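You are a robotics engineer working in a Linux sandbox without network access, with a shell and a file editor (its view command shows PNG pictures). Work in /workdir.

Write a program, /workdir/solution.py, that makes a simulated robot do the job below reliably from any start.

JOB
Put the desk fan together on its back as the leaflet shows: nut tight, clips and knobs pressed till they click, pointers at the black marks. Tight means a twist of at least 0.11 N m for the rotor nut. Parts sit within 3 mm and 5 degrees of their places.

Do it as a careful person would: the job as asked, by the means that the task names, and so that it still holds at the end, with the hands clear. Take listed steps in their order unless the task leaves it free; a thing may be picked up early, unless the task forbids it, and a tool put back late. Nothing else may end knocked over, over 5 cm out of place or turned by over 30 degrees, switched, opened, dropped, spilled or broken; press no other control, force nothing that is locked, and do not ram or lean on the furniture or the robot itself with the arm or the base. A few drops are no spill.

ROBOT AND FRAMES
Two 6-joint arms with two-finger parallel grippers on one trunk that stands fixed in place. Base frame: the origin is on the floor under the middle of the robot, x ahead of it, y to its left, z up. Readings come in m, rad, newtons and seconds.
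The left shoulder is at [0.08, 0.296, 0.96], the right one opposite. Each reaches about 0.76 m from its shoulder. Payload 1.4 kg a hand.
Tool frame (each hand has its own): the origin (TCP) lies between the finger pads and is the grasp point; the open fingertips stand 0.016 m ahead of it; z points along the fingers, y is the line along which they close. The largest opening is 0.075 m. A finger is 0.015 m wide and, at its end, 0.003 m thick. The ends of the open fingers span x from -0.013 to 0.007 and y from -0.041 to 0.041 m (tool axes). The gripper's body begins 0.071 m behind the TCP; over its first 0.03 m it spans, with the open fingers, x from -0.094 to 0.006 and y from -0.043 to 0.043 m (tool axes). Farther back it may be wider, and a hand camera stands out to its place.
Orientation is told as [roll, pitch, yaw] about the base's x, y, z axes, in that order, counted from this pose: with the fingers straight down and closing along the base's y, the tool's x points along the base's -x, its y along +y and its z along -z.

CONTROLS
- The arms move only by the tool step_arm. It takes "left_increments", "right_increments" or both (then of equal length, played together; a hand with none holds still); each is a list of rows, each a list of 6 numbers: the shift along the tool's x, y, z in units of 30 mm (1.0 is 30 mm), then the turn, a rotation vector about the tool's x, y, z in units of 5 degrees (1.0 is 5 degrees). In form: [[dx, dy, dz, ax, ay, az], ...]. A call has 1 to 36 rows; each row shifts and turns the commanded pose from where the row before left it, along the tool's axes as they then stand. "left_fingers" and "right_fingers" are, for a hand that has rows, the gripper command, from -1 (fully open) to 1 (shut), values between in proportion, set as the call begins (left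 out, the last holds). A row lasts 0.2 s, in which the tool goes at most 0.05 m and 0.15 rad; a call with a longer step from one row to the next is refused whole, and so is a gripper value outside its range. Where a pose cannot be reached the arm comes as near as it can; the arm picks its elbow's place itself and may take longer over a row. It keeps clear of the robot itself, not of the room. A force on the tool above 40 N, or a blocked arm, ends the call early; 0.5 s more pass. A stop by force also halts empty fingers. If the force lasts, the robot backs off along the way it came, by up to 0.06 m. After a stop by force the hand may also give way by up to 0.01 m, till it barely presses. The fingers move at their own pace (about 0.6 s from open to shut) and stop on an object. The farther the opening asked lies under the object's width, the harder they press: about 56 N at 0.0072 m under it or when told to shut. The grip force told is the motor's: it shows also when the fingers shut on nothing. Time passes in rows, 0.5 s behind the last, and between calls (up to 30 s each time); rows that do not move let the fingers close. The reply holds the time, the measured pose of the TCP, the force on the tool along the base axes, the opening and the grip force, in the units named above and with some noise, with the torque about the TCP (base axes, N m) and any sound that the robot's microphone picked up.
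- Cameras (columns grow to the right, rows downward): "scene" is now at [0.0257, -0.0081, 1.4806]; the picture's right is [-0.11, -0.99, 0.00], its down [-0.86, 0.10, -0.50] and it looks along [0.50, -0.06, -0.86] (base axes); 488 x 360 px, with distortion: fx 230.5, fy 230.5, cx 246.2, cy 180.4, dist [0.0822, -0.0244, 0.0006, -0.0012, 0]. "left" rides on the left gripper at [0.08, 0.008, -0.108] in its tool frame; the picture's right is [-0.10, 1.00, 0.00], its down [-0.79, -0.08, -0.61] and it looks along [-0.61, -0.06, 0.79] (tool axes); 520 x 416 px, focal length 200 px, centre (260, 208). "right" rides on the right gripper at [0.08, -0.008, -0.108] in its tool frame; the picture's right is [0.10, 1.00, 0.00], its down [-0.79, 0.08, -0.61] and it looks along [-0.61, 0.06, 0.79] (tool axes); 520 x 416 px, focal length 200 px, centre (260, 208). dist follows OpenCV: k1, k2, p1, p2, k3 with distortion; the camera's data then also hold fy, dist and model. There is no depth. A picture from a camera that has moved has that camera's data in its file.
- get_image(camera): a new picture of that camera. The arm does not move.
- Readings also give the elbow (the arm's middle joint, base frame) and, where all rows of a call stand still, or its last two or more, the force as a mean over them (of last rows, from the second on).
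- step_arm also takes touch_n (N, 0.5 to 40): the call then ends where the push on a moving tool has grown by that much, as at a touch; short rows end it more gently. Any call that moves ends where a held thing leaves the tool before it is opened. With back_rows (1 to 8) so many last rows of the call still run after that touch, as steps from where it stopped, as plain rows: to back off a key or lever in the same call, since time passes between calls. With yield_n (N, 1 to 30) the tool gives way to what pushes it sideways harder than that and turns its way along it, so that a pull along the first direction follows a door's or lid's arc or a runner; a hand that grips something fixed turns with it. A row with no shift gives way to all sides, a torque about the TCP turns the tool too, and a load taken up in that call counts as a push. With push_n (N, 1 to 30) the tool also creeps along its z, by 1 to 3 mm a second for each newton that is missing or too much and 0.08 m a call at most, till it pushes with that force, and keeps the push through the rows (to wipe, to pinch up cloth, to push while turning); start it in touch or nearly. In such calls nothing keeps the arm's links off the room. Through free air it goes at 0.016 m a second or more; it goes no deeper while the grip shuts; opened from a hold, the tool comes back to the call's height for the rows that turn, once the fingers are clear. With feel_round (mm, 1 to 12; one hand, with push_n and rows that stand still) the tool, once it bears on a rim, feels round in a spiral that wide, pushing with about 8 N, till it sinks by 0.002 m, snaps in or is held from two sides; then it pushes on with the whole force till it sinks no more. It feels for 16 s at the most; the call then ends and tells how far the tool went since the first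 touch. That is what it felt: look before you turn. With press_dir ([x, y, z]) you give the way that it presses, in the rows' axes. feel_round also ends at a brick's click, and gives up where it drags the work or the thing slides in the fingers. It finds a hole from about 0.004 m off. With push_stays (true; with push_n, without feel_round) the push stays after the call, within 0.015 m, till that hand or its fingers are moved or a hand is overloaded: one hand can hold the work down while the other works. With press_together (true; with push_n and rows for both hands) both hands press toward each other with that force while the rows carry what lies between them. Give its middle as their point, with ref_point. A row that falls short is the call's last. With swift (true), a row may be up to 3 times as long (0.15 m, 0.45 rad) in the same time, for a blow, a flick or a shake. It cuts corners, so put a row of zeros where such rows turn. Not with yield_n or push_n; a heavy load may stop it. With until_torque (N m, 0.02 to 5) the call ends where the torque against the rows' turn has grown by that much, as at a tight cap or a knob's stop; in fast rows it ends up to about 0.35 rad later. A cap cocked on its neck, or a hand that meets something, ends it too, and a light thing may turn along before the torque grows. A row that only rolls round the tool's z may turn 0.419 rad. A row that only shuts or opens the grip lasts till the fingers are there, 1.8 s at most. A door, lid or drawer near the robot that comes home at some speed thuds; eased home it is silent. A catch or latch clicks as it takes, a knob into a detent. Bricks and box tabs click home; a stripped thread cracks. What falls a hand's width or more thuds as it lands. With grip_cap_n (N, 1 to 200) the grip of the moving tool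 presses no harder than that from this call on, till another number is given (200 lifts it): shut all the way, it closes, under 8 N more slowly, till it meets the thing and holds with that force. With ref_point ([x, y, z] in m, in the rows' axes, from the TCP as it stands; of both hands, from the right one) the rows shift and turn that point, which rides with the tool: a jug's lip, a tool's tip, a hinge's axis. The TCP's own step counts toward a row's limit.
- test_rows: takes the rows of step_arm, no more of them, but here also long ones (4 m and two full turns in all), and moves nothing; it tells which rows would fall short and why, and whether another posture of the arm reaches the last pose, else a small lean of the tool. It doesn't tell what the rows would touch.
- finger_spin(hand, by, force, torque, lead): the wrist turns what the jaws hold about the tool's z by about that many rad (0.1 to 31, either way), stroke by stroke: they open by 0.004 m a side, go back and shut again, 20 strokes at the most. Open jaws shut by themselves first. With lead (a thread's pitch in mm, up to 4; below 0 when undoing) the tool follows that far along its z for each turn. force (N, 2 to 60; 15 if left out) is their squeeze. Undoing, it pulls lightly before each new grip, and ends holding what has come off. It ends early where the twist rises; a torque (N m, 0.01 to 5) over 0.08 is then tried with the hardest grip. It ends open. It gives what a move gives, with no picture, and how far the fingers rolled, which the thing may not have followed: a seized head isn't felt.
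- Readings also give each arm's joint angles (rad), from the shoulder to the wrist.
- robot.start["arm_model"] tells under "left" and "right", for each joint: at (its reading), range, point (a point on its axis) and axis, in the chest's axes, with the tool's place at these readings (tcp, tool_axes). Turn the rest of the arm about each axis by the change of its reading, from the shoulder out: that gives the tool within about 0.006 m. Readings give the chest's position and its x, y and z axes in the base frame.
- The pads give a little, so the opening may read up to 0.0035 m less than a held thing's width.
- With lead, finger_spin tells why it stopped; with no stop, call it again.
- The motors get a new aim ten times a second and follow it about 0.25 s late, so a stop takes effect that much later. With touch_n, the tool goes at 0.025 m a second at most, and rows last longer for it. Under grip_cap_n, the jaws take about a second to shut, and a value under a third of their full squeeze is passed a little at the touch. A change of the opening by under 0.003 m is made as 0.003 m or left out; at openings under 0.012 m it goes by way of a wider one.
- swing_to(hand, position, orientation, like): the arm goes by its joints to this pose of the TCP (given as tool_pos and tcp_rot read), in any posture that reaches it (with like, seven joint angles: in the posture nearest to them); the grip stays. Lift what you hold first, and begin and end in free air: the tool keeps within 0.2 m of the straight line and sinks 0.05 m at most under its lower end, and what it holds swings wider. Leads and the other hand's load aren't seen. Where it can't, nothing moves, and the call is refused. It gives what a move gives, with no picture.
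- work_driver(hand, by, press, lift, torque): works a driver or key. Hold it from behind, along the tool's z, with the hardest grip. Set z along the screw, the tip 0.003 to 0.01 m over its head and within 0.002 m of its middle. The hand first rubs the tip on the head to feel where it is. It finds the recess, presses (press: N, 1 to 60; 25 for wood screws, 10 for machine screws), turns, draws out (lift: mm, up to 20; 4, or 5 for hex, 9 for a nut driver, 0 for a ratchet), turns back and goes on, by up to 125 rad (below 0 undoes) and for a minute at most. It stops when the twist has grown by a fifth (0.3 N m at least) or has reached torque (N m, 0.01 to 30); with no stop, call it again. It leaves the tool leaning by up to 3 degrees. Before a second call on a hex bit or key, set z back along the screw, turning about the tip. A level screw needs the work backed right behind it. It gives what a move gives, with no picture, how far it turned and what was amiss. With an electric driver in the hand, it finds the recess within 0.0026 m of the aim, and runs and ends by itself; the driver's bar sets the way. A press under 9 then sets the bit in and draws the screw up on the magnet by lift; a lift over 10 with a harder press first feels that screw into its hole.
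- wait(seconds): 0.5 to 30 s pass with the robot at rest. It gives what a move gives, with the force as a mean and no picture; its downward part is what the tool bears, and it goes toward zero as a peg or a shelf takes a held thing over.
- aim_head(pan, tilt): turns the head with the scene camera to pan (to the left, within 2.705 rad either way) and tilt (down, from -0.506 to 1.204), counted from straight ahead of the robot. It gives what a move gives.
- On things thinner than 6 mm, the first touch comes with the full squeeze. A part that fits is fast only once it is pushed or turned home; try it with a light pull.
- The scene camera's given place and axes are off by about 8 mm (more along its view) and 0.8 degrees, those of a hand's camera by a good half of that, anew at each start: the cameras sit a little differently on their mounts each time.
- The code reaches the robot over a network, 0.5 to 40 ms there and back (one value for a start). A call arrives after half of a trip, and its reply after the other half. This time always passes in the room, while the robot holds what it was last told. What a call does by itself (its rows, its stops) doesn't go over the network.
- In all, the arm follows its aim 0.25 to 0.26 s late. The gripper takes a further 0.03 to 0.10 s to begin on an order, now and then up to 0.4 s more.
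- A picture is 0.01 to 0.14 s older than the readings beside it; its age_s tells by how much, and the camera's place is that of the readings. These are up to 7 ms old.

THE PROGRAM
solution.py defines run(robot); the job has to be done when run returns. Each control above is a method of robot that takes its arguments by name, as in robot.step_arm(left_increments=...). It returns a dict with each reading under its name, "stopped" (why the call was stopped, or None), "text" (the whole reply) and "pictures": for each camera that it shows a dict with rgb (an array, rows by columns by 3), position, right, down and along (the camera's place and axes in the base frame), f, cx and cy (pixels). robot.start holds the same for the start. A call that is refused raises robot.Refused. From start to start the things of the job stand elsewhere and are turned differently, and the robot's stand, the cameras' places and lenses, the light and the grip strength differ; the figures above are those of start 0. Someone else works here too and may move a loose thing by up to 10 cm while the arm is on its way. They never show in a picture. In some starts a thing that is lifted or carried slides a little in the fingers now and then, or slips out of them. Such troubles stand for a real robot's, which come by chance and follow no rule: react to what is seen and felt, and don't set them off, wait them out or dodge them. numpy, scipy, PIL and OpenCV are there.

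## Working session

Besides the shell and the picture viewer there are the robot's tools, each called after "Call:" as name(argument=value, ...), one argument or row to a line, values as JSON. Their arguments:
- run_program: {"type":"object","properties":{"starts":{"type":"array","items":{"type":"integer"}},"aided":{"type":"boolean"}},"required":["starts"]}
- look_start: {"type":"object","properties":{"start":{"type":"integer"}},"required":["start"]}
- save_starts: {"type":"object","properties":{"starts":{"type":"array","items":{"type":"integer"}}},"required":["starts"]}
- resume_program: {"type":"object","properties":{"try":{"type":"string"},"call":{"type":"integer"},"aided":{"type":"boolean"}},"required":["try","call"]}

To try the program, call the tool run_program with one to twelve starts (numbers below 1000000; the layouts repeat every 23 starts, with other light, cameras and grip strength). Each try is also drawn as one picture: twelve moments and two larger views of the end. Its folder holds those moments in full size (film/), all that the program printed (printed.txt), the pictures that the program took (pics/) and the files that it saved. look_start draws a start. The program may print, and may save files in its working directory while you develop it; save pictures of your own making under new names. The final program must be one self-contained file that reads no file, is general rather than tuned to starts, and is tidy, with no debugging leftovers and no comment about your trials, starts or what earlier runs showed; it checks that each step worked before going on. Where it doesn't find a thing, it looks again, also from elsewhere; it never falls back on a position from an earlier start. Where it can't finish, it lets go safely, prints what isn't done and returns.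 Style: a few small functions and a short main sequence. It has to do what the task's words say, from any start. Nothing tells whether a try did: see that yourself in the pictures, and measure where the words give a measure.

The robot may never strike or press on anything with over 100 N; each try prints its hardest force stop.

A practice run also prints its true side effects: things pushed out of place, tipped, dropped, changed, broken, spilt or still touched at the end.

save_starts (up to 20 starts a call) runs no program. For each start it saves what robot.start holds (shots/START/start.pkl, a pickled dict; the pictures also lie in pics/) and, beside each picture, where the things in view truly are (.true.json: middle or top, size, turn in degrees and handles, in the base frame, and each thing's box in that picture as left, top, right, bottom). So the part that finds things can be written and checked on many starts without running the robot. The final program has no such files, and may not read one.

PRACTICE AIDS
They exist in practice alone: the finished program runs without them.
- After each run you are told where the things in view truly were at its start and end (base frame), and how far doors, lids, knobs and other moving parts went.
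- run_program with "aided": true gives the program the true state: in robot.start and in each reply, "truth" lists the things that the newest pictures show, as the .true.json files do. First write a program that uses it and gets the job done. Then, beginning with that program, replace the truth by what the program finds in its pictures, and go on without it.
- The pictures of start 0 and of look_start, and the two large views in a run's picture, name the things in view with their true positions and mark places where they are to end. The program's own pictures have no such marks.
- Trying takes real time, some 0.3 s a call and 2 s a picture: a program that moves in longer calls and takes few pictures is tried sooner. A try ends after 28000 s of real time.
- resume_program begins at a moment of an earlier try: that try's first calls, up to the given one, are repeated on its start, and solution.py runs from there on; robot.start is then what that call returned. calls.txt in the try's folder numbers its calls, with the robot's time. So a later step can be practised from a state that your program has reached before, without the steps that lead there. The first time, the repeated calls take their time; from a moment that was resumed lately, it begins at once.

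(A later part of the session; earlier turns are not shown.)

```bash
cd /workdir && cat src/c_*.py src/d_*.py
```

```text
# Each hand camera's nominal pose in its tool frame.
MOUNTS = {"left": pose(turn([-0.4966, -0.5478, 1.6014]), (0.08, 0.008, -0.108)),
          "right": pose(turn([-0.5337, -0.4842, 1.4154]), (0.08, -0.008, -0.108))}

# A finger's outline as its camera sees it (tool axes, y from the pad), each from the tip on.
FINGER_BACK = np.array([[6.2, 1.9, 15], [6.2, 2.9, 11.6], [6.3, 3.9, 5.4], [6.4, 5, -1.4], [6.5, 6.4, -9.4], [6.6, 8.9, -17.4],
                        [6.7, 12, -24.4], [6.8, 15.2, -32.4], [6.9, 20.4, -45.4], [7.1, 24.7, -56.4]]) / 1000
FINGER_FRONT = np.array([[3.2, 0.2, 15], [-1.8, 0.1, 14.6], [-6.8, 0, 11], [-12.7, 0, 3.4], [-22, 0, -6.7], [-30.4, 0.8, -15.3],
                         [-40.3, 1.5, -27.5]]) / 1000
TIP = 0.016

# The case's frame lies on the fan's axis at the height of its back, with x toward the knobs.
CASE_TOP = 0.068
WELL = 0.083
CASE_BOX = np.array([[0.15, 0.1], [-0.1, 0.1], [-0.1, -0.1], [0.15, -0.1]])
PINS = [(0.07, -0.07), (-0.07, 0.07), (-0.07, -0.07), (0.07, 0.07)]
SHAFTS = [(0.1225, 0.045), (0.1225, -0.045)]


def finger_edges(gap):
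    found = []
    for side in (1, -1):
        for curve, out in ((FINGER_BACK, side), (FINGER_FRONT, -side)):
            curve = (curve + [0, gap / 2, 0]) * [1, side, 1]
            along = np.diff(curve, axis=0)
            for t in (1 / 6, 1 / 2, 5 / 6):
                found.append(edges(curve[:-1] + t * along, [0, out, 0], -LIGHT, along / norm(along, axis=1, keepdims=True)))
        found.append(edges([[0.0052, side * (gap / 2 + 0.001), TIP]] * 6, UP, -LIGHT, [0, 1, 0]))
    return np.vstack(found)


def hide_gripper(view, mount, gap):
    finger = np.vstack([[-0.05, 0.002, -0.04], FINGER_FRONT[::-1], [0.0052, 0.001, TIP], FINGER_BACK, [0.007, 0.031, -0.066]])
    for side in (1, -1):
        view.hide(apply(inv(mount), (finger + [0, gap / 2, 0]) * [1, side, 1]))
    view.hide(apply(inv(mount), [[0.006, 0.07, -0.059], [0.006, -0.07, -0.059], [0.05, -0.07, -0.105], [0.05, 0.07, -0.105]]))
    view.free = cv2.erode(view.free, np.ones((3, 3)))


def case_rim(count=24, corner=0.017):
    centres = CASE_BOX - corner * np.sign(CASE_BOX)
    points, angles = [], []
    for i in range(4):
        for t in (np.arange(4) + 0.5) / 4:
            points.append(centres[i])
            angles.append(i + t)
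        for t in (np.arange(count) + 0.5) / count:
            points.append(centres[i] * (1 - t) + centres[(i + 1) % 4] * t)
            angles.append(i + 1)
    angles = np.array(angles) * np.pi / 2
    outward = np.c_[np.cos(angles), np.sin(angles), 0 * angles]
    return np.c_[points, 0 * angles] + corner * outward, outward


CASE_RIM = case_rim()
CASE_HULL = np.vstack([CASE_RIM[0], CASE_RIM[0] + CASE_TOP * UP])


def case_edges(eye, pegs=PINS + SHAFTS):
    """The case's outline, its dark seat, the rings round the knobs and the pegs that are still bare."""
    top = CASE_TOP
    found = [silhouette(*CASE_RIM, [(0, 0.0017), (0, top - 0.0013), (0.0004, top - 0.0004), (0.0013, top)], eye, MINT),
             edges(*circle((0, 0, top), 0.0876, 120), -0.7 * MINT - 0.3 * LIGHT),
             edges(*circle((*SHAFTS[0], top), 0.01775, 28), [-0.3, -0.4, 0.3], line=True),
             edges(*circle((*SHAFTS[1], top), 0.01775, 28), -0.7 * MINT, line=True)]
    return np.vstack(found + [cylinder(peg, 0.0027, top, top + 0.0074, eye, -MINT, 8, 2) for peg in pegs])


def mintness(view):
    u, v, y = chroma(view.image)
    return ((np.minimum(-u, -v) - 0.02) / 0.07).clip(0, 1) * (y > np.log(35))


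def seek_case(view, guess, spread):
    """A rough pose of the case in the camera's frame: the sampled pose whose outline best frames the mint colour."""
    mint = (2 * mintness(view) - 1) * view.free
    E = case_edges(inv(guess)[:3, 3])[:232:2]
    n = normals(view, apply(guess, E[:, :3]), E[:, 3:6] @ guess[:3, :3].T, E[:, 6:9] @ guess[:3, :3].T)[2] * np.sign(E[:, 10:11])
    chance = np.random.default_rng(0)
    mean, scatter = np.zeros(6), spread
    for blur in (5, 5, 4, 4, 3, 3, 2, 2, 1.5, 1.5):
        soft = cv2.GaussianBlur(mint, (0, 0), blur)
        x = chance.multivariate_normal(mean, scatter, 400)
        X = apply(guess, E[:, :3] @ Rotation.from_rotvec(-x[:, 3:]).as_matrix() + x[:, None, :3])
        pixel = view.project(X)
        score = (lookup(soft, pixel - n * blur) - lookup(soft, pixel + n * blur)).clip(0).sum(1)
        best = x[np.argsort(0.5 * (x @ inv(spread) * x).sum(1) - score)[:25]]
        scatter = 0.7 * (best - mean).T @ (best - mean) / 25 + 0.15 * scatter
        mean = best.mean(0)
    return guess @ nudge(mean)


# A part's frame lies on its axis at its underside. The fingers take it by a round body of that radius and
# height, with their tips at grip. It fits alike after a turn by period (0: after any).
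Kind = namedtuple("Kind", "name radius height grip extent period")
Part = namedtuple("Part", "kind pose")
ROTOR = Kind("rotor", 0.0176, 0.023, 0.0125, 0.076, 2 * np.pi / 5)
NUT = Kind("nut", 0.0144, 0.0122, 0.0035, 0.0145, 0)
GRILLE = Kind("grille", 0.02, 0.0175, 0.007, 0.087, 2 * np.pi / 24)
CLIP = Kind("clip", 0.0154, 0.0103, 0.0038, 0.0155, 0)
BLUE_KNOB = Kind("blue knob", 0.0139, 0.0146, 0.006, 0.014, 0)
ORANGE_KNOB = Kind("orange knob", 0.0139, 0.0146, 0.006, 0.014, 0)
KNOBS = (BLUE_KNOB, ORANGE_KNOB)
KINDS = (ROTOR, GRILLE, NUT, CLIP) + KNOBS
ROTOR_SEAT = upright(0.022 * UP, -np.pi / 2)
NUT_SEAT = shift(0.046 * UP)
GRILLE_SEAT = shift(0.062 * UP)
THREAD_TOP = 0.055
PEG_TOP = 0.0755
BLADE = np.array([[21.7, -8.7, 7.1], [41.3, -15.6, 5.3], [60.3, -22.4, 4], [70.1, -18.5, 4.7], [74.3, -7.3, 7.4],
                  [74.4, 4.3, 9.9], [67.9, 11.3, 11.5], [60.3, 13.3, 11.8], [42.3, 11, 11.1], [21.9, 8.6, 10.5]]) / 1000


def part_edges(kind, eye, lit=True):
    """A part's outline. The near rim of its top shows only where it is lit from above, not in the hand's shade."""
    top = (0, 0, kind.height)
    rim, outward = circle(top, kind.radius, 40)
    near = outward[:, :2] @ eye[:2] > kind.radius
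    bevel = 0.002 if kind.extent < 0.02 else 0.001
    found = [silhouette(rim[~near], outward[~near], [(0, 0), (bevel, bevel)], eye, ANY)]
    if lit:
        found.append(edges(rim[near], outward[near], LIGHT))
    if kind is ROTOR:
        found.append(edges(*circle(top, 0.0036, 12), -LIGHT))
        for k in range(5):
            blade = BLADE @ turn(UP * k * kind.period).T
            along = np.diff(blade, axis=0)
            tangent = along / norm(along, axis=1, keepdims=True)
            found += [edges(blade[:-1] + t * along, np.cross(tangent, UP), BLUE, tangent) for t in (0.25, 0.75)]
    elif kind is GRILLE:
        found.append(edges(*circle((0, 0, 0.0043), 0.0864, 60), LIGHT))
        found.append(edges(*circle((0, 0, 0.0048), 0.0787, 48), -LIGHT))
        points, outward = (a @ turn(UP * kind.period / 2) for a in circle((0, 0, 0.0043), 0.066, 24))
        found.append(edges(points, np.cross(UP, outward), LIGHT, outward, line=True))
    else:
        found.append(edges(rim[near] - top, outward[near], ANY))
        found.append(cylinder((0, 0), kind.radius, 0.002, kind.height - 0.002, eye, ANY, 1, 3)[1:])
    return np.vstack(found)


def hull(kind):
    if kind.extent < 0.02:
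        return np.vstack([circle((0, 0, z), kind.extent + 0.001, 12)[0] for z in (0, kind.height)])
    return np.vstack([circle((0, 0, 0.004), kind.extent + 0.002, 24)[0], circle((0, 0, kind.height), kind.radius, 12)[0]])


def top_colours(view, kind, T, share=0.7, n=90):
    """Colours round a ring on the part's top, and where they are in view."""
    pixel = view.project(apply(T, circle((0, 0, kind.height), share * kind.radius, n)[0]))
    return lookup(view.image, pixel), lookup(view.free, pixel) > 0.99


def has_colour(kind, colour):
    """Whether colours (logarithms of red, green and blue) suit the kind."""
    red, green, blue = np.moveaxis(colour, -1, 0)
    if kind in (ROTOR, BLUE_KNOB):
        return blue - red > 0.4
    if kind is ORANGE_KNOB:
        return red - green > 0.35
    return (np.abs(red - green) < 0.13) & (np.abs(blue - green + 0.03) < 0.16)


def looks_like(view, kind, T):
    colours, seen = top_colours(view, kind, T)
    return seen.mean() > 0.4 and has_colour(kind, np.log(np.median(colours[seen], axis=0).clip(1)))


def stands_out(view, kind, T):
    """Whether the part's top is plain and, if grey or white, darker or lighter than what it lies on."""
    top, seen = top_colours(view, kind, T)
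    around, free = top_colours(view, kind, T, 1.6)
    ratio = np.median(top[seen, 2]) / np.median(around[free, 2]) if free.any() else 1.0
    plain = np.divide(*np.percentile(top[seen, 1], [75, 25])) < 1.2
    return plain and (ratio < 0.97 if kind is CLIP else ratio > 1.03 if kind in (NUT, GRILLE) else True)


def pointer_turn(view, kind, T):
    """How far a knob's white pointer is turned from the x axis of its frame T, or None if it can't be seen."""
    rings = [top_colours(view, kind, T @ shift(0.0014 * UP), share) for share in (0.5, 0.6, 0.7, 0.8)]
    white = sum(colours.min(1) * seen for colours, seen in rings)
    white = (white - np.median(white)).clip(0)
    if white.max() < 80:
        return None
    peak = white.argmax() + np.arange(-7, 8)
    weight = (white[peak % 90] - 0.3 * white.max()).clip(0)
    return (peak + 0.5) @ weight / weight.sum() * 2 * np.pi / 90


def pointer_line(view, kind, T):
    """The direction of the pointer's own middle line, which lies near the x axis of T."""
    along, across = np.mgrid[0.002:0.0106:0.0005, -0.004:0.0041:0.0002]
    white = lookup(view.image, view.project(apply(T, np.dstack([along, across, 0 * along + kind.height + 0.0014])))).min(2)
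    weight = (white - np.percentile(white, [30, 90]) @ [0.65, 0.35]).clip(1e-6)
    return np.polyfit(along[:, 0], (weight * across).sum(1) / weight.sum(1), 1, w=weight.sum(1))[0]


def rim_score(image, free, radius):
    """How much of a circle of that radius (in cells) shows round each cell."""
    dx, dy = np.gradient(image, axis=(0, 1))
    xx, xy, yy = (dx * dx).sum(2), (dx * dy).sum(2), (dy * dy).sum(2)
    score = np.zeros(free.shape)
    for c, s, _ in circle(0, 1, 24)[1]:
        across = np.sqrt((c * c * xx + 2 * c * s * xy + s * s * yy).clip(0))
        rim = (across - np.sqrt((xx + yy - across ** 2).clip(0))).clip(0, 0.06) * free / (24 * 0.06)
        score += np.roll(rim, (-round(c * radius), -round(s * radius)), (0, 1))
    rough = cv2.medianBlur((np.sqrt(xx + yy) * 500).clip(0, 255).astype(np.uint8), 11) / 500
    return cv2.GaussianBlur(score - 3 * rough, (0, 0), 0.7)


def spots(view, kind, level):
    """Places where the view shows the kind's colour and shape, the clearest first."""
    step, height, y = 0.002, 0.007 if kind is ROTOR else kind.height, view.pose[1, 3]
    places = np.dstack(np.broadcast_arrays(*np.ogrid[0.3:0.8:step, y - 0.35:y + 0.35:step], level + height))
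    pixel = view.pixels(places)
    image = cv2.GaussianBlur(np.log(lookup(view.image, pixel).clip(15)), (0, 0), 0.7)
    free = cv2.erode(lookup(view.free, pixel), np.ones((3, 3))) > 0.99
    if kind is ROTOR:
        score = cv2.GaussianBlur(1.0 * free * has_colour(kind, image), (0, 0), 0.035 / step)
    else:
        score = rim_score(image, free, kind.radius / step) * free * has_colour(kind, cv2.blur(image, (9, 9)))
    peaks = (score > 0.22) & (norm(places - view.pose[:3, 3], axis=2) < 0.47) & (score == cv2.dilate(score, np.ones((11, 11))))
    return places[peaks][np.argsort(-score[peaks])] - UP * height


def fit_part(view, kind, guess, spread, reaches=(4, 3, 2, 2), starts=(np.eye(4),), lit=True):
    """Fit a part near a guess (camera's frame), from each of the starts."""
    fits = [Fit(view, guess @ upright((0, 0, 0), yaw_of(start)), lambda eye: part_edges(kind, eye, lit), spread, reaches, guess @ start)
            for start in starts]
    fit = max(fits, key=lambda fit: fit.count)
    fit.good = fit.share > (0.4 if kind is ROTOR else 0.5) and fit.count > (16 if lit else 10)
    if kind in KNOBS and fit.good and lit:
        yaw = pointer_turn(view, kind, fit.pose)
        fit.good = yaw is not None
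        fit.pose = fit.pose @ upright((0, 0, 0), yaw or 0.0)
    return fit


def fit_lying(view, kind, place, reaches=(4, 3, 2, 2)):
    """Fit a part that lies about there, turned any way, and perhaps tilted on an edge."""
    guess = inv(view.pose) @ shift(place)
    if kind.period:
        starts = [upright((0, 0, 0), yaw) for yaw in np.arange(0, kind.period, 0.13)]
        return fit_part(view, kind, guess, [0.006, 0.006, 0.004, 0.05, 0.05, 0.1], (8, 6, 4, 3, 2), starts)
    level = fit_part(view, kind, guess, [0.006, 0.006, 0.004, 0.01, 0.01, 0.001], reaches)
    if level.good and level.share > 0.8:
        return level
    top = shift(kind.height * UP)
    starts = [inv(guess) @ level.pose @ upright((0, 0, 0), -yaw_of(inv(guess) @ level.pose)) @ top @ pose(turn(0.38 * axis)) @ inv(top) for axis in circle(0, 1, 8)[1]]
    tilted = fit_part(view, kind, guess, [0.008, 0.008, 0.004, 0.4, 0.4, 0.001], (4, 3, 2, 2), starts)
    leans = (view.pose @ tilted.pose)[2, 2] < np.cos(0.2)
    return tilted if tilted.good and leans and tilted.share > level.share * level.good + 0.08 else level


def find_parts(view, kind, places, expected=False):
    """The parts of a kind that lie at these places, the surest first."""
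    fits = [fit_lying(view, kind, place) for place in places[:6]]
    return [Part(kind, view.pose @ fit.pose) for fit in sorted(fits, key=lambda fit: -fit.share)
            if fit.good and fit.share > 0.62 and looks_like(view, kind, fit.pose) and (expected or stands_out(view, kind, fit.pose))]


JOINTS = [0, 1, 3, 4, 5, 6]
FRICTION = np.array([0.0025, 0.012, 0.008, 0.008, 0.005, 0.005])
STIFFNESS = np.array([80.0, 80.0, 80.0, 10.0, 10.0, 10.0])
# Elbow angles. Toward the stretched arm the hand strays from its readings, the more so the faster the elbow moves.
STRETCHED, BENT = 0.3, 0.8


class Trouble(Exception):
    """The job can't go on."""


class Mishap(Trouble):
    """A step went wrong and may be tried again."""


class Arm:
    def __init__(self, robot, side):
        model = robot.start["arm_model"][side]
        self.robot, self.side = robot, side
        self.at = np.array(model["at"])[JOINTS]
        self.points = np.array(model["point"])[JOINTS] + robot.start["chest position"]
        self.axes = np.array(model["axis"])[JOINTS]
        self.axes /= norm(self.axes, axis=1, keepdims=True)
        self.tool = pose(turn(angle(np.array(model["tool_axes"]).T)), np.add(model["tcp"], robot.start["chest position"]))
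        self.low, self.high = (np.array(model["range"])[JOINTS] + [0.05, -0.05]).T
        self.low[2] = STRETCHED + 0.15
        self.offset = np.array([0.0, 0.012, -0.015, 0.015, 0.0, 0.0])
        self.play, self.bend = np.zeros((2, 6))
        self.kind, self.held, self.heard = None, None, ""
        self.mount, self.gains = MOUNTS[side], None
        self.read(robot.start)
        self.command = self.q.copy()

    def fk(self, q, jacobian=False):
        T, axes, points = np.eye(4), [], []
        for axis, point, a in zip(self.axes, self.points, q - self.at):
            axes.append(T[:3, :3] @ axis)
            points.append(apply(T, point))
            R = turn(axis * a)
            T = T @ pose(R, point - R @ point)
        T = T @ self.tool
        if jacobian:
            return T, np.c_[np.cross(axes, T[:3, 3] - np.array(points)), axes].T
        return T

    def ik(self, T, q):
        """Joint angles of the tool pose T near q, or None."""
        for _ in range(14):
            now, J = self.fk(q, True)
            error = gap_to(now, T)
            if norm(error) < 1e-5:
                return q
            step = np.linalg.solve(J.T @ J + 1e-5 * np.eye(6), J.T @ error)
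            q = q + step / max(1, np.abs(step).max() / 0.4)
            q[2] = max(q[2], STRETCHED)
        return None

    def solve(self, T, margin=0.0):
        """Joint readings at which the tool truly has pose T, or None if out of range."""
        bearing = self.bearing(T[:3, 3])
        spin = wrap(np.arctan2(-T[0, 1], T[1, 1]) - bearing)
        q = self.ik(T, np.array([bearing * self.axes[0, 2], 0.8, 0, 1.1, 1.57, spin * self.axes[5, 2].round()]) + [0, 0, 1, 0, 0, 0])
        if q is None:
            return None
        q = q - self.offset - self.play
        return q if np.all(q > self.low + margin) and np.all(q < self.high - margin) else None

    def bearing(self, p):
        return np.arctan2(p[1] - self.points[0, 1], p[0] - self.points[0, 0])

    def reach(self, p):
        return norm(p[:2] - self.points[0, :2])

    def read(self, reply):
        side = self.side
        told = pose(Rotation.from_euler("xyz", reply[side + "_tcp_rot"]).as_matrix() @ DOWN, reply[side + "_tool_pos"])
        self.locate(told, np.array(reply[side + "_joint angles"])[JOINTS])
        self.gap = reply[side + "_finger_gap"]
        self.heard += reply.get("heard") or ""
        self.force = np.array(reply[side + "_force"])  #dev
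        self.moment = np.array(reply[side + "_moment"])  #dev

    def locate(self, told, q):
        """Refine rounded joint readings by the tool's told pose."""
        now, J = self.fk(q, True)
        weight = np.repeat([1e4, 2e3], 3)
        self.q = q + np.linalg.lstsq(np.vstack([J * weight[:, None], 200 * np.eye(6)]), np.r_[gap_to(now, told) * weight, np.zeros(6)], rcond=None)[0]

    @property
    def pose(self):
        return self.fk(self.q + self.offset + self.play)

    @property
    def holds(self):
        return self.kind is not None and -0.0045 < self.gap - 2 * self.kind.radius < 0.003

    @property
    def clicked(self):
        return "snap" in self.heard

    def swing(self, q):
        """Command joint angles outright. This also makes the command known again after a call of either arm has ended early."""
        T = self.fk(q)
        orientation = Rotation.from_matrix(T[:3, :3] @ DOWN).as_euler("xyz")
        self.read(self.robot.swing_to(hand=self.side, position=T[:3, 3].tolist(), orientation=orientation.tolist(), like=np.insert(q, 2, 0).tolist()))
        self.command, self.bend = q, np.zeros(6)

    def follow(self, path, opening=None, **options):
        """Command a list of joint angles, a row each. Returns why the robot stopped early, if it did."""
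        steps = [self.command]
        for q in path:
            span = gap_to(self.fk(steps[-1]), self.fk(q))
            elbow = abs(q[2] - steps[-1][2]) / max(min(q[2], steps[-1][2]) - STRETCHED, 0.1)
            steps += list(np.linspace(steps[-1], q, int(max(norm(span[:3]) / 0.045, norm(span[3:]) / 0.14, elbow / 0.08)) + 2)[1:])
        poses = [self.fk(q) for q in steps]
        rows = [(twist(inv(a) @ b) / np.repeat([0.03, np.radians(5)], 3)).tolist() for a, b in zip(poses, poses[1:])]
        if opening is not None:
            options[self.side + "_fingers"] = float(np.clip(1 - opening / 0.0375, -1, 1))
        for i in range(0, len(rows), 36):
            reply = self.robot.step_arm(**{self.side + "_increments": rows[i:i + 36]}, **options)
            self.command = steps[min(i + 36, len(rows))]
            self.read(reply)
            if reply["stopped"]:
                self.swing(self.q)
                break
        if self.kind and not self.holds:
            name, self.kind = self.kind.name, None
            raise Mishap(f"the {name} isn't in the fingers")
        return reply["stopped"]

    def grip(self, opening, **options):
        return self.follow([self.command], opening, **options)

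    def line(self, goal, pace):
        """Joint readings along a straight line to the goal's, or by the joints where that leaves the range."""
        start = self.fk(self.q)
        span = gap_to(start, self.fk(goal))
        count = int(max(norm(span[:3]), np.abs(goal - self.q).max() / 3.2, norm(span[3:]) / 3.2) / pace) + 1
        path = [self.q]
        for t in np.arange(1, count + 1) / count:
            q = self.ik(moved(start, span * t), path[-1])
            if q is None or np.any(q < self.low - 0.04) or np.any(q > self.high + 0.04):
                break
            path.append(q)
        return path[1:] if np.abs(path[-1] - goal).max() < 0.01 and len(path) > 1 else np.linspace(self.q, goal, 2 * count + 1)[1:]

    def lead(self, path, push=0.0, **options):
        """Follow a path of readings with each joint's command ahead by its friction, pushing down with that force."""
        ahead, commands = np.clip(self.command - self.q - self.bend, -1.3 * FRICTION, 1.3 * FRICTION), []
        least, most = np.minimum(ahead, -FRICTION), np.maximum(ahead, FRICTION)
        for before, q in zip([self.q] + list(path), path):
            ahead = np.clip(ahead + 6 * (q - before), least, most)
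            self.bend = -push * self.fk(q, True)[1][2] / STIFFNESS
            commands.append(q + ahead + self.bend)
        return self.follow(commands, **options)

    def press(self, force, rows=3):
        """Push straight down with that force. The soft joints are commanded to where they then give way to."""
        self.bend = -force * self.fk(self.q, True)[1][2] / STIFFNESS
        return self.follow(np.linspace(self.command, self.q + self.bend, rows + 1)[1:])

    def aim(self, T):
        q = self.solve(T)
        if q is None:
            raise Mishap(f"the {self.side} hand can't reach {T[:3, 3].round(3)}")
        return q

    def move(self, T, pace=0.025, **options):
        if self.lead(self.line(self.aim(T), pace), **options):
            raise Mishap(f"the {self.side} hand met something on its way")

    def drawn_back(self, T, elbow=BENT):
        """The pose T, drawn back toward the shoulder till it is in reach with the elbow bent that much."""
        back = -turn(self.bearing(T[:3, 3]) * UP)[:, 0]
        for distance in np.arange(0, 0.08, 0.005):
            q = self.solve(shift(back * distance) @ T)
            if q is not None and q[2] > elbow:
                return shift(back * distance) @ T
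        return T

    def rise(self, height, pace=0.025):
        """Go up to that height, as straight as the reach allows."""
        if self.pose[2, 3] < height - 0.01:
            elbow = min(BENT, self.q[2] - 0.15)
            self.move(self.drawn_back(shift((height - self.pose[2, 3]) * UP) @ self.pose, elbow), pace)

    def strain(self, T):
        """How near the pose brings the joints to their limits."""
        q = self.solve(T, 0.03)
        if q is None:
            return np.inf
        return np.exp(-np.minimum(q - self.low, self.high - q) / 0.12).sum() + 0.25 * np.exp((BENT - q[2]) / 0.12)
```

```bash
cd /workdir && cat src/e_*.py src/f_*.py
```

```text
OFFSET_SPREAD = np.array([0.02, 0.03, 0.03, 0.035, 0.035, 0.05])
PLAY = np.array([0.003, 0.002, 0.002, 0.003, 0.003, 0.003])


def lever(frame, point):
    """Maps a shift and turn about the point (base axes) to a twist of the frame in its own axes."""
    R = frame[:3, :3].T
    return np.block([[R, R @ np.cross(frame[:3, 3] - point, np.eye(3))], [0 * R, R]])


class Bench:
    """Both arms and what is known of the work. One Kalman filter holds the joints' offsets and the case's pose."""

    def __init__(self, robot):
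        self.robot = robot
        self.arms = self.left, self.right = Arm(robot, "left"), Arm(robot, "right")
        self.case = self.home = None
        self.spread = np.diag(np.r_[OFFSET_SPREAD, OFFSET_SPREAD, 0.02, 0.02, 0.015, 0.05] ** 2)
        self.pegs = PINS + SHAFTS
        self.loose, self.fitted = [], []

    @property
    def level(self):
        """The height of the board. Till the case is found, that of a usual table."""
        return 0.75 if self.case is None else self.case[2, 3]

    def loosen(self, distance, yaw):
        """Allow for the case having slid."""
        self.spread[12:, 12:] += np.diag([distance, distance, 0, yaw]) ** 2

    def look(self, arm):
        """A view from the hand's camera, placed by the case where that shows in it."""
        reply = self.robot.get_image(camera=arm.side)
        picture = reply["pictures"][arm.side]
        arm.heard += reply.get("heard") or ""
        if arm.gains is None:
            arm.gains = white_balance(picture["rgb"].astype(np.float32))
        view = View(picture, arm.gains)
        arm.locate(view.pose @ inv(MOUNTS[arm.side]), arm.q)
        arm.play = np.zeros(6)
        view.pose = arm.pose @ arm.mount
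        hide_gripper(view, arm.mount, arm.gap)
        clear = view
        for kind, T in self.fitted:
            clear = clear.without(apply(self.case @ T, hull(kind))) if kind.extent < 0.02 and T[2, 3] > 0.06 else clear
        if arm.kind:
            clear = clear.without(apply(arm.pose @ arm.held, hull(arm.kind)))
        view.sighted = self.sight(arm, clear)
        view.pose = arm.pose @ arm.mount
        keep(self, arm, view)  #dev
        return view

    def watch(self, arm):
        """A view in which the case has to show."""
        for _ in range(2):
            view = self.look(arm)
            if view.sighted:
                return view
            self.loosen(0.01, 0.1)
        raise Mishap("the case isn't where it was")

    def calibrate(self, arm):
        """Find the camera's true place on the hand from the outline of the fingers."""
        view = View(self.robot.get_image(camera=arm.side)["pictures"][arm.side])
        view.image = np.minimum(view.image, 0.55 * np.percentile(view.image[100:250], 75))
        E = finger_edges(arm.gap)
        fit = Fit(view, inv(MOUNTS[arm.side]), lambda eye: E, [0.005] * 3 + [0.007] * 3, (20, 14, 8, 4, 2))
        if fit.share > 0.65:
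            arm.mount = inv(fit.pose)
        return fit.share > 0.65

    def case_model(self, eye):
        return case_edges(eye, self.pegs)

    def sight(self, arm, view):
        """Fit the case in the view and update the filter. The arm's pose then holds relative to the case."""
        tool, J = arm.fk(arm.q + arm.offset, True)
        by_joints = -lever(self.case, tool[:3, 3]) @ J
        first = 6 * self.arms.index(arm)
        H = np.zeros((6, 16))
        H[:, first:first + 6] = by_joints
        H[[0, 1, 2, 5], [12, 13, 14, 15]] = 1
        S = H @ self.spread @ H.T + by_joints * PLAY ** 2 @ by_joints.T + np.diag([0.0007] * 3 + [0.001] * 3) ** 2
        guess = inv(view.pose) @ self.case
        fit = Fit(view, guess, self.case_model, S, (8, 5, 3, 2))
        if fit.share < 0.75:
            other = Fit(view, guess, self.case_model, S, (8, 5, 3, 2), seek_case(view, guess, S))
            fit = other if other.count > fit.count else fit
        self.last = fit  #dev
        if fit.share < 0.55 or fit.count < 40:
            return False
        gain = self.spread @ H.T @ inv(S)
        change = gain @ twist(inv(guess) @ fit.pose)
        self.spread = self.spread - gain @ (S - inv(inv(S) + fit.information)) @ gain.T
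        self.left.offset = self.left.offset + change[:6]
        self.right.offset = self.right.offset + change[6:12]
        self.case = self.case @ upright(change[12:15], change[15])
        arm.play = np.linalg.lstsq(J, gap_to(arm.pose, self.case @ inv(arm.mount @ fit.pose)), rcond=None)[0]
        return True

    def find_case(self):
        """Find the case with the head's camera, as a mint patch with the right outline."""
        picture = self.robot.get_image(camera="scene")["pictures"]["scene"]
        view = View(picture, white_balance(picture["rgb"].astype(np.float32)))
        patches = cv2.findContours((mintness(view) > 0.5).astype(np.uint8), cv2.RETR_EXTERNAL, cv2.CHAIN_APPROX_NONE)[0]
        fits = []
        for patch in sorted(patches, key=cv2.contourArea)[-2:]:
            m = cv2.moments(cv2.convexHull(patch))
            ray = np.r_[(np.array([m["m10"], m["m01"]]) / (m["m00"] + 1e-6) - view.centre) / view.focal, 1]
            middle = apply(view.pose, ray * view.focal[0] * np.sqrt(0.047 / (m["m00"] + 1)))
            for yaw in np.arange(12) * np.pi / 6:
                guess = inv(view.pose) @ upright(middle, yaw) @ shift([-0.025, 0, -0.04])
                depth = np.r_[guess[:3, :3].T @ ray * 0.04, 0, 0, 0]
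                S = np.diag([0.01, 0.01, 0.01, 0.015, 0.015, 0.15]) ** 2 + np.outer(depth, depth)
                fits.append(Fit(view, guess, self.case_model, S * 4, (5, 3, 2, 2), seek_case(view, guess, S)))
        fit = max(fits, key=lambda fit: fit.count)
        self.last = fit  #dev
        if fit.share < 0.5:
            return False
        found = view.pose @ fit.pose
        self.case = upright(np.r_[found[:2, 3], (found if self.case is None else self.case)[2, 3]], yaw_of(found))
        self.loosen(0.01, 0.03)
        return True


GRIP_POINT = np.array([0.0, 0.0, 0.009])


def grip_pose(kind, heading, tilt):
    """The tool's pose when it holds a part that stands at the origin."""
    R = attitude(heading, tilt)
    return pose(R, np.r_[-(R @ GRIP_POINT)[:2], kind.grip - (R @ [0.006, 0, TIP])[2]])


def opening_for(kind):
    return 2 * kind.radius + 0.014


def hand_points(gap):
    """Points that outline the fingers, the gripper's body and its camera, in the tool's frame."""
    front = np.interp(-FINGER_BACK[:, 2], [*-FINGER_FRONT[:, 2], 0.071], [*FINGER_FRONT[:, 0], -0.094])
    finger = np.vstack([np.c_[FINGER_BACK[:, 0] * (1 - t) + front * t, FINGER_BACK[:, 1:]] for t in (0, 0.5, 1)]) + [0, gap / 2, 0]
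    body = [[x, 0.043, -0.071] for x in (-0.094, -0.044, 0.006)]
    camera = [[0.08 + x, 0.03, -0.108 + z] for x in (-0.02, 0.02) for z in (-0.02, 0.02)]
    half = np.vstack([finger, body, camera])
    return np.vstack([half, half * [1, -1, 1]])


def clearance(bench, points, ignore=None):
    """How far each point is from the case and the loose parts."""
    local = apply(inv(bench.case), points)
    side = norm((np.abs(local[:, :2] - [0.025, 0]) - [0.108, 0.083]).clip(0), axis=1) - 0.017
    distance = np.maximum(np.maximum(side, WELL - norm(local[:, :2], axis=1)), local[:, 2] - CASE_TOP)
    for part in bench.loose:
        if part is not ignore:
            offset = points - part.pose[:3, 3]
            distance = np.minimum(distance, np.maximum(norm(offset[:, :2], axis=1) - part.kind.extent, offset[:, 2] - part.kind.height))
    return distance


def cheapest(options):
    return min(options, key=lambda option: option[0], default=(np.inf, None))


def swerve_of(arm, T):
    """How far the tool's heading is from the line along which the arm reaches out."""
    return wrap(np.arctan2(-T[0, 1], T[1, 1]) - arm.bearing(T[:3, 3]))


def awkwardness(bench, arm, T, gap, ignore=None):
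    """A cost of working at the tool pose T: tight room, joints near their limits, and a turned wrist."""
    room = clearance(bench, apply(T, hand_points(gap)), ignore)
    strain = arm.strain(shift(0.03 * UP) @ T) if room.min() > -0.002 and arm.solve(T, 0.03) is not None else np.inf
    return strain + 0.3 * swerve_of(arm, T) ** 2 + 3 * (1 - min(room.min() / 0.008, 1)) ** 2


def plan_place(bench, arm, kind, held, seat):
    """The cost and the pose of the best way to bring a held part to its seat."""
    options = []
    for yaw in np.arange(0, 6.28, kind.period or np.pi / 12):
        T = seat @ upright((0, 0, 0), yaw)
        if abs(swerve_of(arm, T @ inv(held))) < 1.5:
            options.append((awkwardness(bench, arm, T @ inv(held), opening_for(kind)) + 0.4 * abs(wrap(yaw)) * (kind in KNOBS), T))
    return cheapest(options)


def plan_pick(bench, arm, part, seat=None):
    """The cost and the best tool pose for taking a part so that it can go on to its seat."""
    kind, options = part.kind, []
    lean = norm(part.pose[:2, 2])
    base = part.pose @ upright(0.006 * lean * UP, -yaw_of(part.pose))
    for tilt in np.radians(np.arange(0, 42, 4)):
        tools = [base @ grip_pose(kind, arm.bearing(base[:3, 3]) + swerve, tilt) for swerve in np.radians(np.arange(-48, 49, 12))]
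        costs = [awkwardness(bench, arm, T, opening_for(kind), part) + 4 * tilt ** 2 for T in tools]
        for i in np.argsort(costs)[:7 if kind is ROTOR or kind in KNOBS else 1]:
            if costs[i] < cheapest(options)[0]:
                onward = 0 if seat is None else plan_place(bench, arm, kind, inv(tools[i]) @ part.pose, seat)[0]
                options.append((costs[i] + onward, tools[i]))
    return cheapest(options)


def plan_put_aside(bench, arm):
    """A free and flat place on the board for the held part, if possible in both arms' reach."""
    kind, options = arm.kind, []
    for x, y in product(np.arange(-0.11 + kind.extent, 0.08, 0.03), np.arange(-0.3 + kind.extent, 0.3 - kind.extent, 0.03)):
        place = shift([x, y, 0] + np.r_[bench.home[:2, 3], bench.level])
        if norm((place - bench.case)[:2, 3]) > 0.12 and clearance(bench, apply(place, hull(kind) * [1, 1, 0])).min() > 0.015:
            T = place @ upright((0, 0, 0), arm.bearing(place[:3, 3]) - arm.bearing(arm.pose[:3, 3]) - swerve_of(arm, arm.pose) + yaw_of(arm.pose @ arm.held))
            reach = max(other.reach(place[:3, 3]) for other in bench.arms)
            options.append((awkwardness(bench, arm, T @ inv(arm.held), opening_for(kind)) + 15 * reach, T))
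    return cheapest(options)


def plan_drag(bench, path):
    """The arm and the grip on the case's wall that carry it farthest along a path of poses, and how many steps that is."""
    options = []
    for arm in bench.arms:
        for side, across, tilt in product((1, 2, 3), (1, -1), (0.1, 0.25, 0.4, 0.52)):
            grip = upright((0, 0, 0), side * np.pi / 2) @ pose(attitude(across * np.pi / 2, tilt), (0.0915, 0, CASE_TOP - 0.006))
            strains = list(takewhile(np.isfinite, (arm.strain(T @ grip) for T in path)))
            if strains and arm.strain(shift(0.04 * UP) @ path[0] @ grip) < np.inf:
                options.append((max(strains) + tilt - len(strains), arm, grip, len(strains)))
    if not options:
        raise Trouble("the case is out of reach")
    return cheapest(options)[1:]


def easy(arm, T):
    """Whether the arm can work at the tool pose T and back off from it."""
    return max(arm.strain(T), arm.strain(shift(0.03 * UP) @ T)) < 0.8


def plan_turning(bench, kind, place, enough):
    """The arm, its tilt and the headings (clockwise) through which it can best turn a part that sits at the place."""
    options = []
    for arm, tilt in product(bench.arms, np.radians([3, 10, 17, 24, 31, 38])):
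        sides = [arm.bearing(place) + way * np.arange(0.06, enough / 2, 0.12) for way in (1, -1)]
        before, after = (list(takewhile(lambda heading: easy(arm, shift(place) @ grip_pose(kind, heading, tilt)), side)) for side in sides)
        if before and after:
            options.append((8 * tilt - len(before + after), arm, tilt, before[::-1] + after))
    if not options:
        raise Trouble(f"the {kind.name} is out of reach")
    return cheapest(options)[1:]
```

```bash
cd /workdir && cat src/g_*.py
```

```text
TRAVEL = 0.135
REACH = 0.7
# Tool poses for the left arm, mirrored for the right: x, y, height above the board, heading and tilt in degrees.
PARKED = (0.33, 0.36, 0.25, 0, 10)
LOOKOUTS = [(0.44, 0.28, 0.24, 0, 15), (0.48, 0.12, 0.23, -35, 15), (0.52, 0.27, 0.16, 0, 20), (0.5, 0.4, 0.17, 10, 15),
            (0.58, 0.2, 0.16, -10, 28), (0.42, 0.3, 0.15, 0, 3), (0.42, 0.15, 0.15, -25, 3)]


def over(bench, arm, x, y, z, heading, tilt):
    side = 1 if arm is bench.left else -1
    return pose(attitude(side * np.radians(heading), np.radians(tilt)), (x, side * y, bench.level + z))


def lift(bench, arm):
    arm.rise(bench.level + TRAVEL)


def is_parked(bench, arm):
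    return norm(gap_to(arm.pose, over(bench, arm, *PARKED))[:3]) < 0.04


def park(bench, arm):
    if not is_parked(bench, arm):
        lift(bench, arm)
        arm.move(over(bench, arm, *PARKED), 0.035)


def go_above(bench, arm, T, **options):
    """Travel to above the tool pose T, with the other arm out of the way."""
    park(bench, bench.right if arm is bench.left else bench.left)
    if is_parked(bench, arm):
        arm.swing(arm.command)
    lift(bench, arm)
    arm.move(arm.drawn_back(shift(max(bench.level + TRAVEL - T[2, 3], 0) * UP) @ T), 0.03, **options)


def distance(a, b):
    return norm((a.pose - b.pose)[:2, 3])


def note(bench, part):
    bench.loose = [other for other in bench.loose if distance(other, part) > part.kind.extent + 0.005] + [part]


def note_parts(bench, view, kinds):
    """Add what the view shows of these kinds to the loose parts."""
    view = view.without(apply(bench.case, CASE_HULL))
    for kind in kinds:
        clear = view
        for other in bench.loose:
            if other.kind.period and other.kind is not kind:
                clear = clear.without(apply(other.pose, hull(other.kind)))
        places = [place for place in spots(clear, kind, bench.level) if min(arm.reach(place) for arm in bench.arms) < REACH]
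        for part in find_parts(clear, kind, places)[::-1]:
            note(bench, part)


def lying(bench, kind):
    return [part for part in bench.loose if part.kind is kind]


def search(bench, kind):
    """Look from one place after another till a part of that kind shows."""
    arms = sorted(bench.arms, key=lambda arm: -arm.pose[0, 3])
    for arm in arms:
        for lookout in [None] + LOOKOUTS:
            if lookout:
                go_above(bench, arm, over(bench, arm, *lookout))
            note_parts(bench, bench.look(arm), [other for other in (ROTOR, GRILLE) if other is not kind and lying(bench, other)] + [kind])
            say("  search", arm.side, lookout, len(lying(bench, kind)))  #dev
            if lying(bench, kind):
                return
    raise Trouble(f"no {kind.name} is to be seen")


def drag_case(bench, goal):
    """Slide the case over the board by its wall."""
    for attempt in range(5):
        span = gap_to(bench.case, goal) * [1, 1, 0, 0, 0, 1]
        if norm(span[:2]) < (0.008 if attempt else 0.015) and abs(span[5]) < (0.1 if attempt else 0.25):
            return
        count = int(max(norm(span[:2]) / 0.015, abs(span[5]) / 0.09)) + 1
        path = [moved(bench.case, span * t / count) for t in range(count + 1)]
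        arm, grip, count = plan_drag(bench, path)
        say("drag", arm.side, count, len(path), mm(twist(grip)))  #dev
        go_above(bench, arm, bench.case @ grip, opening=0.044)
        bench.watch(arm)
        arm.move(shift(0.04 * UP) @ bench.case @ grip)
        bench.watch(arm)
        arm.move(bench.case @ grip, 0.012)
        arm.grip(0)
        if 0.012 < arm.gap < 0.024:
            goals = [arm.aim(T @ grip) for T in path[1:count]]
            arm.lead(np.vstack([np.linspace(a, b, 3)[1:] for a, b in zip([arm.q] + goals, goals)]))
            for _ in range(2):
                arm.follow([arm.command + np.clip(goals[-1] - arm.q, -0.04, 0.04)])
            arm.press(0)
            found = arm.pose @ inv(grip)
            bench.case = upright(np.r_[found[:2, 3], bench.level], yaw_of(found))
        bench.loosen(0.006, 0.06)
        arm.grip(0.044)
        lift(bench, arm)
        bench.watch(arm)
        say(" case", mm(gap_to(goal, bench.case)))  #dev


def look_round(bench, arm, kind):
    """Look from above for a part that isn't where it was."""
    lift(bench, arm)
    note_parts(bench, bench.look(arm), [kind])
    return Mishap(f"the {kind.name} isn't where it was")


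def pick(bench, arm, part, tool, seat):
    """Take a loose part, looking at it from above and again from close by."""
    kind = part.kind
    go_above(bench, arm, tool, opening=opening_for(kind))
    view = bench.look(arm)
    bench.loose = [other for other in bench.loose if other is not part]
    near = find_parts(view, kind, [place for place in spots(view, kind, part.pose[2, 3]) if norm(place - part.pose[:3, 3]) < 0.04], True)
    if not near:
        show(view)  #dev
        raise look_round(bench, arm, kind)
    part = near[0]
    for _ in range(3):
        cost, tool = plan_pick(bench, arm, part, seat)
        say("pick", kind.name, arm.side, round(cost, 2), mm(twist(part.pose)), np.degrees([swerve_of(arm, tool), np.arccos(-tool[2, 2])]).round())  #dev
        if cost == np.inf:
            note(bench, part)
            raise Mishap(f"the {kind.name} has to be taken another way")
        arm.move(shift(0.03 * UP) @ tool, 0.02)
        view = bench.look(arm)
        fit = fit_lying(view, kind, part.pose[:3, 3], (10, 6, 3, 2, 2))
        show(view, fit)  #dev
        say("  refit", fit.good, fit.count, round(fit.share, 2), mm(gap_to(part.pose, view.pose @ fit.pose)))  #dev
        if not (fit.good and looks_like(view, kind, fit.pose)):
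            raise look_round(bench, arm, kind)
        before, part = part, Part(kind, view.pose @ fit.pose)
        if distance(before, part) < 0.008 and norm((before.pose - part.pose)[:2, 2]) < 0.1:
            break
    arm.move(shift((part.pose - before.pose)[:3, 3]) @ tool, 0.008)
    arm.grip(0)
    arm.kind, arm.held = kind, inv(arm.pose) @ part.pose
    say("  gap", arm.gap, arm.force, mm(gap_to(inv(tool) @ before.pose, arm.held))[:3])  #dev
    arm.held[1, 3] = 0
    lift(bench, arm)


def take(bench, kind, seat):
    """Pick up the part of that kind that is best placed to go to the seat. Returns the arm that holds it."""
    if not lying(bench, kind):
        search(bench, kind)
    pairs = [(arm, part) for arm in bench.arms for part in lying(bench, kind) if arm.reach(part.pose[:3, 3]) < REACH]
    for onward in (bench.case @ seat, None):
        cost, tool, arm, part = min(((*plan_pick(bench, *pair, onward), *pair) for pair in pairs), key=lambda plan: plan[0], default=[np.inf] * 4)
        if cost < np.inf:
            pick(bench, arm, part, tool, onward)
            return arm
    bench.loose = [part for part in bench.loose if part.kind is not kind]
    raise Mishap(f"the {kind.name} is out of reach")


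def release(arm):
    """Let go without dragging on the part, and back off to where the camera sees it well."""
    kind, arm.kind = arm.kind, None
    arm.press(0)
    arm.grip(opening_for(kind))
    arm.rise(arm.pose[2, 3] + 0.03, 0.012)


def check_hold(arm, view):
    """Measure how the part lies in the fingers. It may have slid or turned between the pads."""
    pads = lever(arm.held, GRIP_POINT)
    spreads = np.array([[1, 0.3, 1, 5, 10, 5], [4, 0.3, 4, 5, 100, 10]]) / 1000
    near, far = (fit_part(view, arm.kind, inv(arm.mount) @ arm.held, pads * spread ** 2 @ pads.T, reaches, lit=False)
                 for spread, reaches in zip(spreads, [(4, 3, 2, 2), (14, 8, 4, 3, 2)]))
    fit = far if far.count > 1.25 * near.count + 2 else near
    show(view, fit)  #dev
    say("  hold", fit is far, fit.good, near.count, far.count, round(fit.share, 2), mm(gap_to(arm.held, arm.mount @ fit.pose)))  #dev
    if fit.good:
        arm.held = arm.mount @ fit.pose


def carry(bench, arm, T, pace=0.012):
    """Move the held part to the pose T in the case's frame."""
    arm.move(bench.case @ T @ inv(arm.held), pace)


def off(bench, arm, T):
    """How far the held part is from the pose T in the case's frame."""
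    return gap_to(T, inv(bench.case) @ arm.pose @ arm.held)[:3]


def hover(bench, arm, T):
    """Hold the part just above the pose T. The joints have play, so it may take several moves."""
    for _ in range(3):
        carry(bench, arm, shift(0.012 * UP) @ T)
        bench.watch(arm)
        say("  hover", mm(off(bench, arm, T)))  #dev
        if norm(off(bench, arm, T)[:2]) < 0.001:
            return


def touch(bench, arm, T):
    """Set the held part down on the pose T with a light push, and look."""
    carry(bench, arm, shift(-0.003 * UP) @ T, 0.004)
    arm.press(6)
    return bench.watch(arm)


def gauge(bench, arm, rest):
    """Stand the held part on the peg beside its hole. At that known height the camera tells just how it lies in the hand."""
    sideways = (rest @ inv(arm.held))[:3, 1]
    beside = shift(0.007 * sideways) @ rest
    hover(bench, arm, beside)
    view = touch(bench, arm, beside)
    miss = off(bench, arm, beside)
    eye, part = inv(bench.case) @ view.pose, inv(bench.case) @ arm.pose @ arm.held
    ray = part[:3, 3] - eye[:3, 3]
    guess = shift(-ray * miss[2] / ray[2]) @ part
    fit = fit_part(view, arm.kind, inv(eye) @ guess, [0.002, 0.002, 0.00005, 0.005, 0.005, 0.001], lit=False)
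    show(view, fit, bench.last)  #dev
    say("  gauge", fit.good, fit.count, round(fit.share, 2), mm(miss), mm(gap_to(part, eye @ fit.pose))[:3], rel(arm.kind, rest))  #dev
    if fit.good and fit.share > 0.65 and abs(miss[2]) < 0.005 and abs(miss @ sideways) < 0.003:
        arm.held = arm.mount @ fit.pose
    arm.rise(arm.pose[2, 3] + 0.012, 0.012)


def engage(bench, arm, seat, entry, sink):
    """Bring the held part down over its seat till it has sunk in below the height of the entry. Returns the seat as it is turned."""
    cost, T = plan_place(bench, arm, arm.kind, arm.held, bench.case @ seat)
    if cost == np.inf:
        raise Mishap(f"the {arm.kind.name} has to be taken another way")
    seat = inv(bench.case) @ T
    rest = shift((entry - seat[2, 3]) * UP) @ seat
    go_above(bench, arm, T @ inv(arm.held))
    check_hold(arm, bench.watch(arm))
    lead = np.zeros(3)
    for attempt in range(9):
        if attempt % 3 == 0:
            carry(bench, arm, shift(0.025 * UP) @ rest, 0.02)
            check_hold(arm, bench.watch(arm))
            if arm.kind is NUT or (attempt and not arm.kind.period):
                gauge(bench, arm, rest)
        aim = shift(lead + circle(0, 0.0012, 3)[0][attempt % 3] * (attempt > 3)) @ rest
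        hover(bench, arm, aim)
        touch(bench, arm, aim)
        miss = off(bench, arm, rest)
        lead[:2] -= 0.5 * (off(bench, arm, aim) + lead)[:2]
        say("  peck", attempt, mm(miss), arm.force, rel(arm.kind, rest))  #dev
        if miss[2] > -sink and norm(miss[:2]) < 0.003 and not arm.clicked:
            arm.press(13)
            bench.watch(arm)
            say("  firm", attempt, mm(off(bench, arm, rest)), arm.force, rel(arm.kind, rest))  #dev
        if off(bench, arm, rest)[2] < -sink or arm.clicked:
            return seat
        arm.rise(arm.pose[2, 3] + 0.012, 0.012)
    raise Mishap(f"the {arm.kind.name} doesn't go on")


def examine(bench, arm, kind, seat):
    """How a part that should be on its seat lies, in the case's frame; None if it isn't there."""
    view = bench.watch(arm)
    sideways = 0.003 if kind.period else 0.0004
    fit = fit_part(view, kind, inv(view.pose) @ bench.case @ seat, [sideways, sideways, 0.004, 10 * sideways, 10 * sideways, 0.1], (8, 5, 3, 2, 2))
    found = inv(bench.case) @ view.pose @ fit.pose
    show(view, fit, bench.last)  #dev
    say("  examine", fit.good, fit.count, round(fit.share, 2), mm(gap_to(seat, found)), rel(kind, seat))  #dev
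    if fit.good and kind in KNOBS:
        return found @ upright((0, 0, 0), pointer_line(view, kind, fit.pose))
    return found if fit.good else None


def stroke(arm, kind, tools, push, **options):
    """Come down on a mounted part, turn it along the tool poses while pushing on it, and let go. Returns whether it met a stop."""
    path = [arm.aim(T) for T in tools[1:]]
    arm.move(tools[0], 0.006)
    arm.grip(0)
    arm.kind = kind
    arm.press(push)
    stopped = arm.lead(path, push, **options)
    release(arm)
    return bool(stopped)


def put_aside(bench, arm):
    """Stand the held part on the board."""
    lift(bench, arm)
    cost, T = plan_put_aside(bench, arm)
    if cost == np.inf:
        raise Trouble(f"there is no place for the {arm.kind.name}")
    go_above(bench, arm, T @ inv(arm.held))
    check_hold(arm, bench.look(arm))
    arm.move(shift(0.015 * UP) @ T @ inv(arm.held), 0.02)
    arm.move(shift(-0.003 * UP) @ T @ inv(arm.held), 0.004)
    arm.press(6)
    note(bench, Part(arm.kind, T))
    release(arm)


def empty(bench, arm):
    """Let go of what the hand holds: where it is if it has clicked home, else on the board."""
    if arm.holds:
        arm.press(0)
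        if arm.clicked:
            release(arm)
        else:
            put_aside(bench, arm)
    arm.kind = None
```

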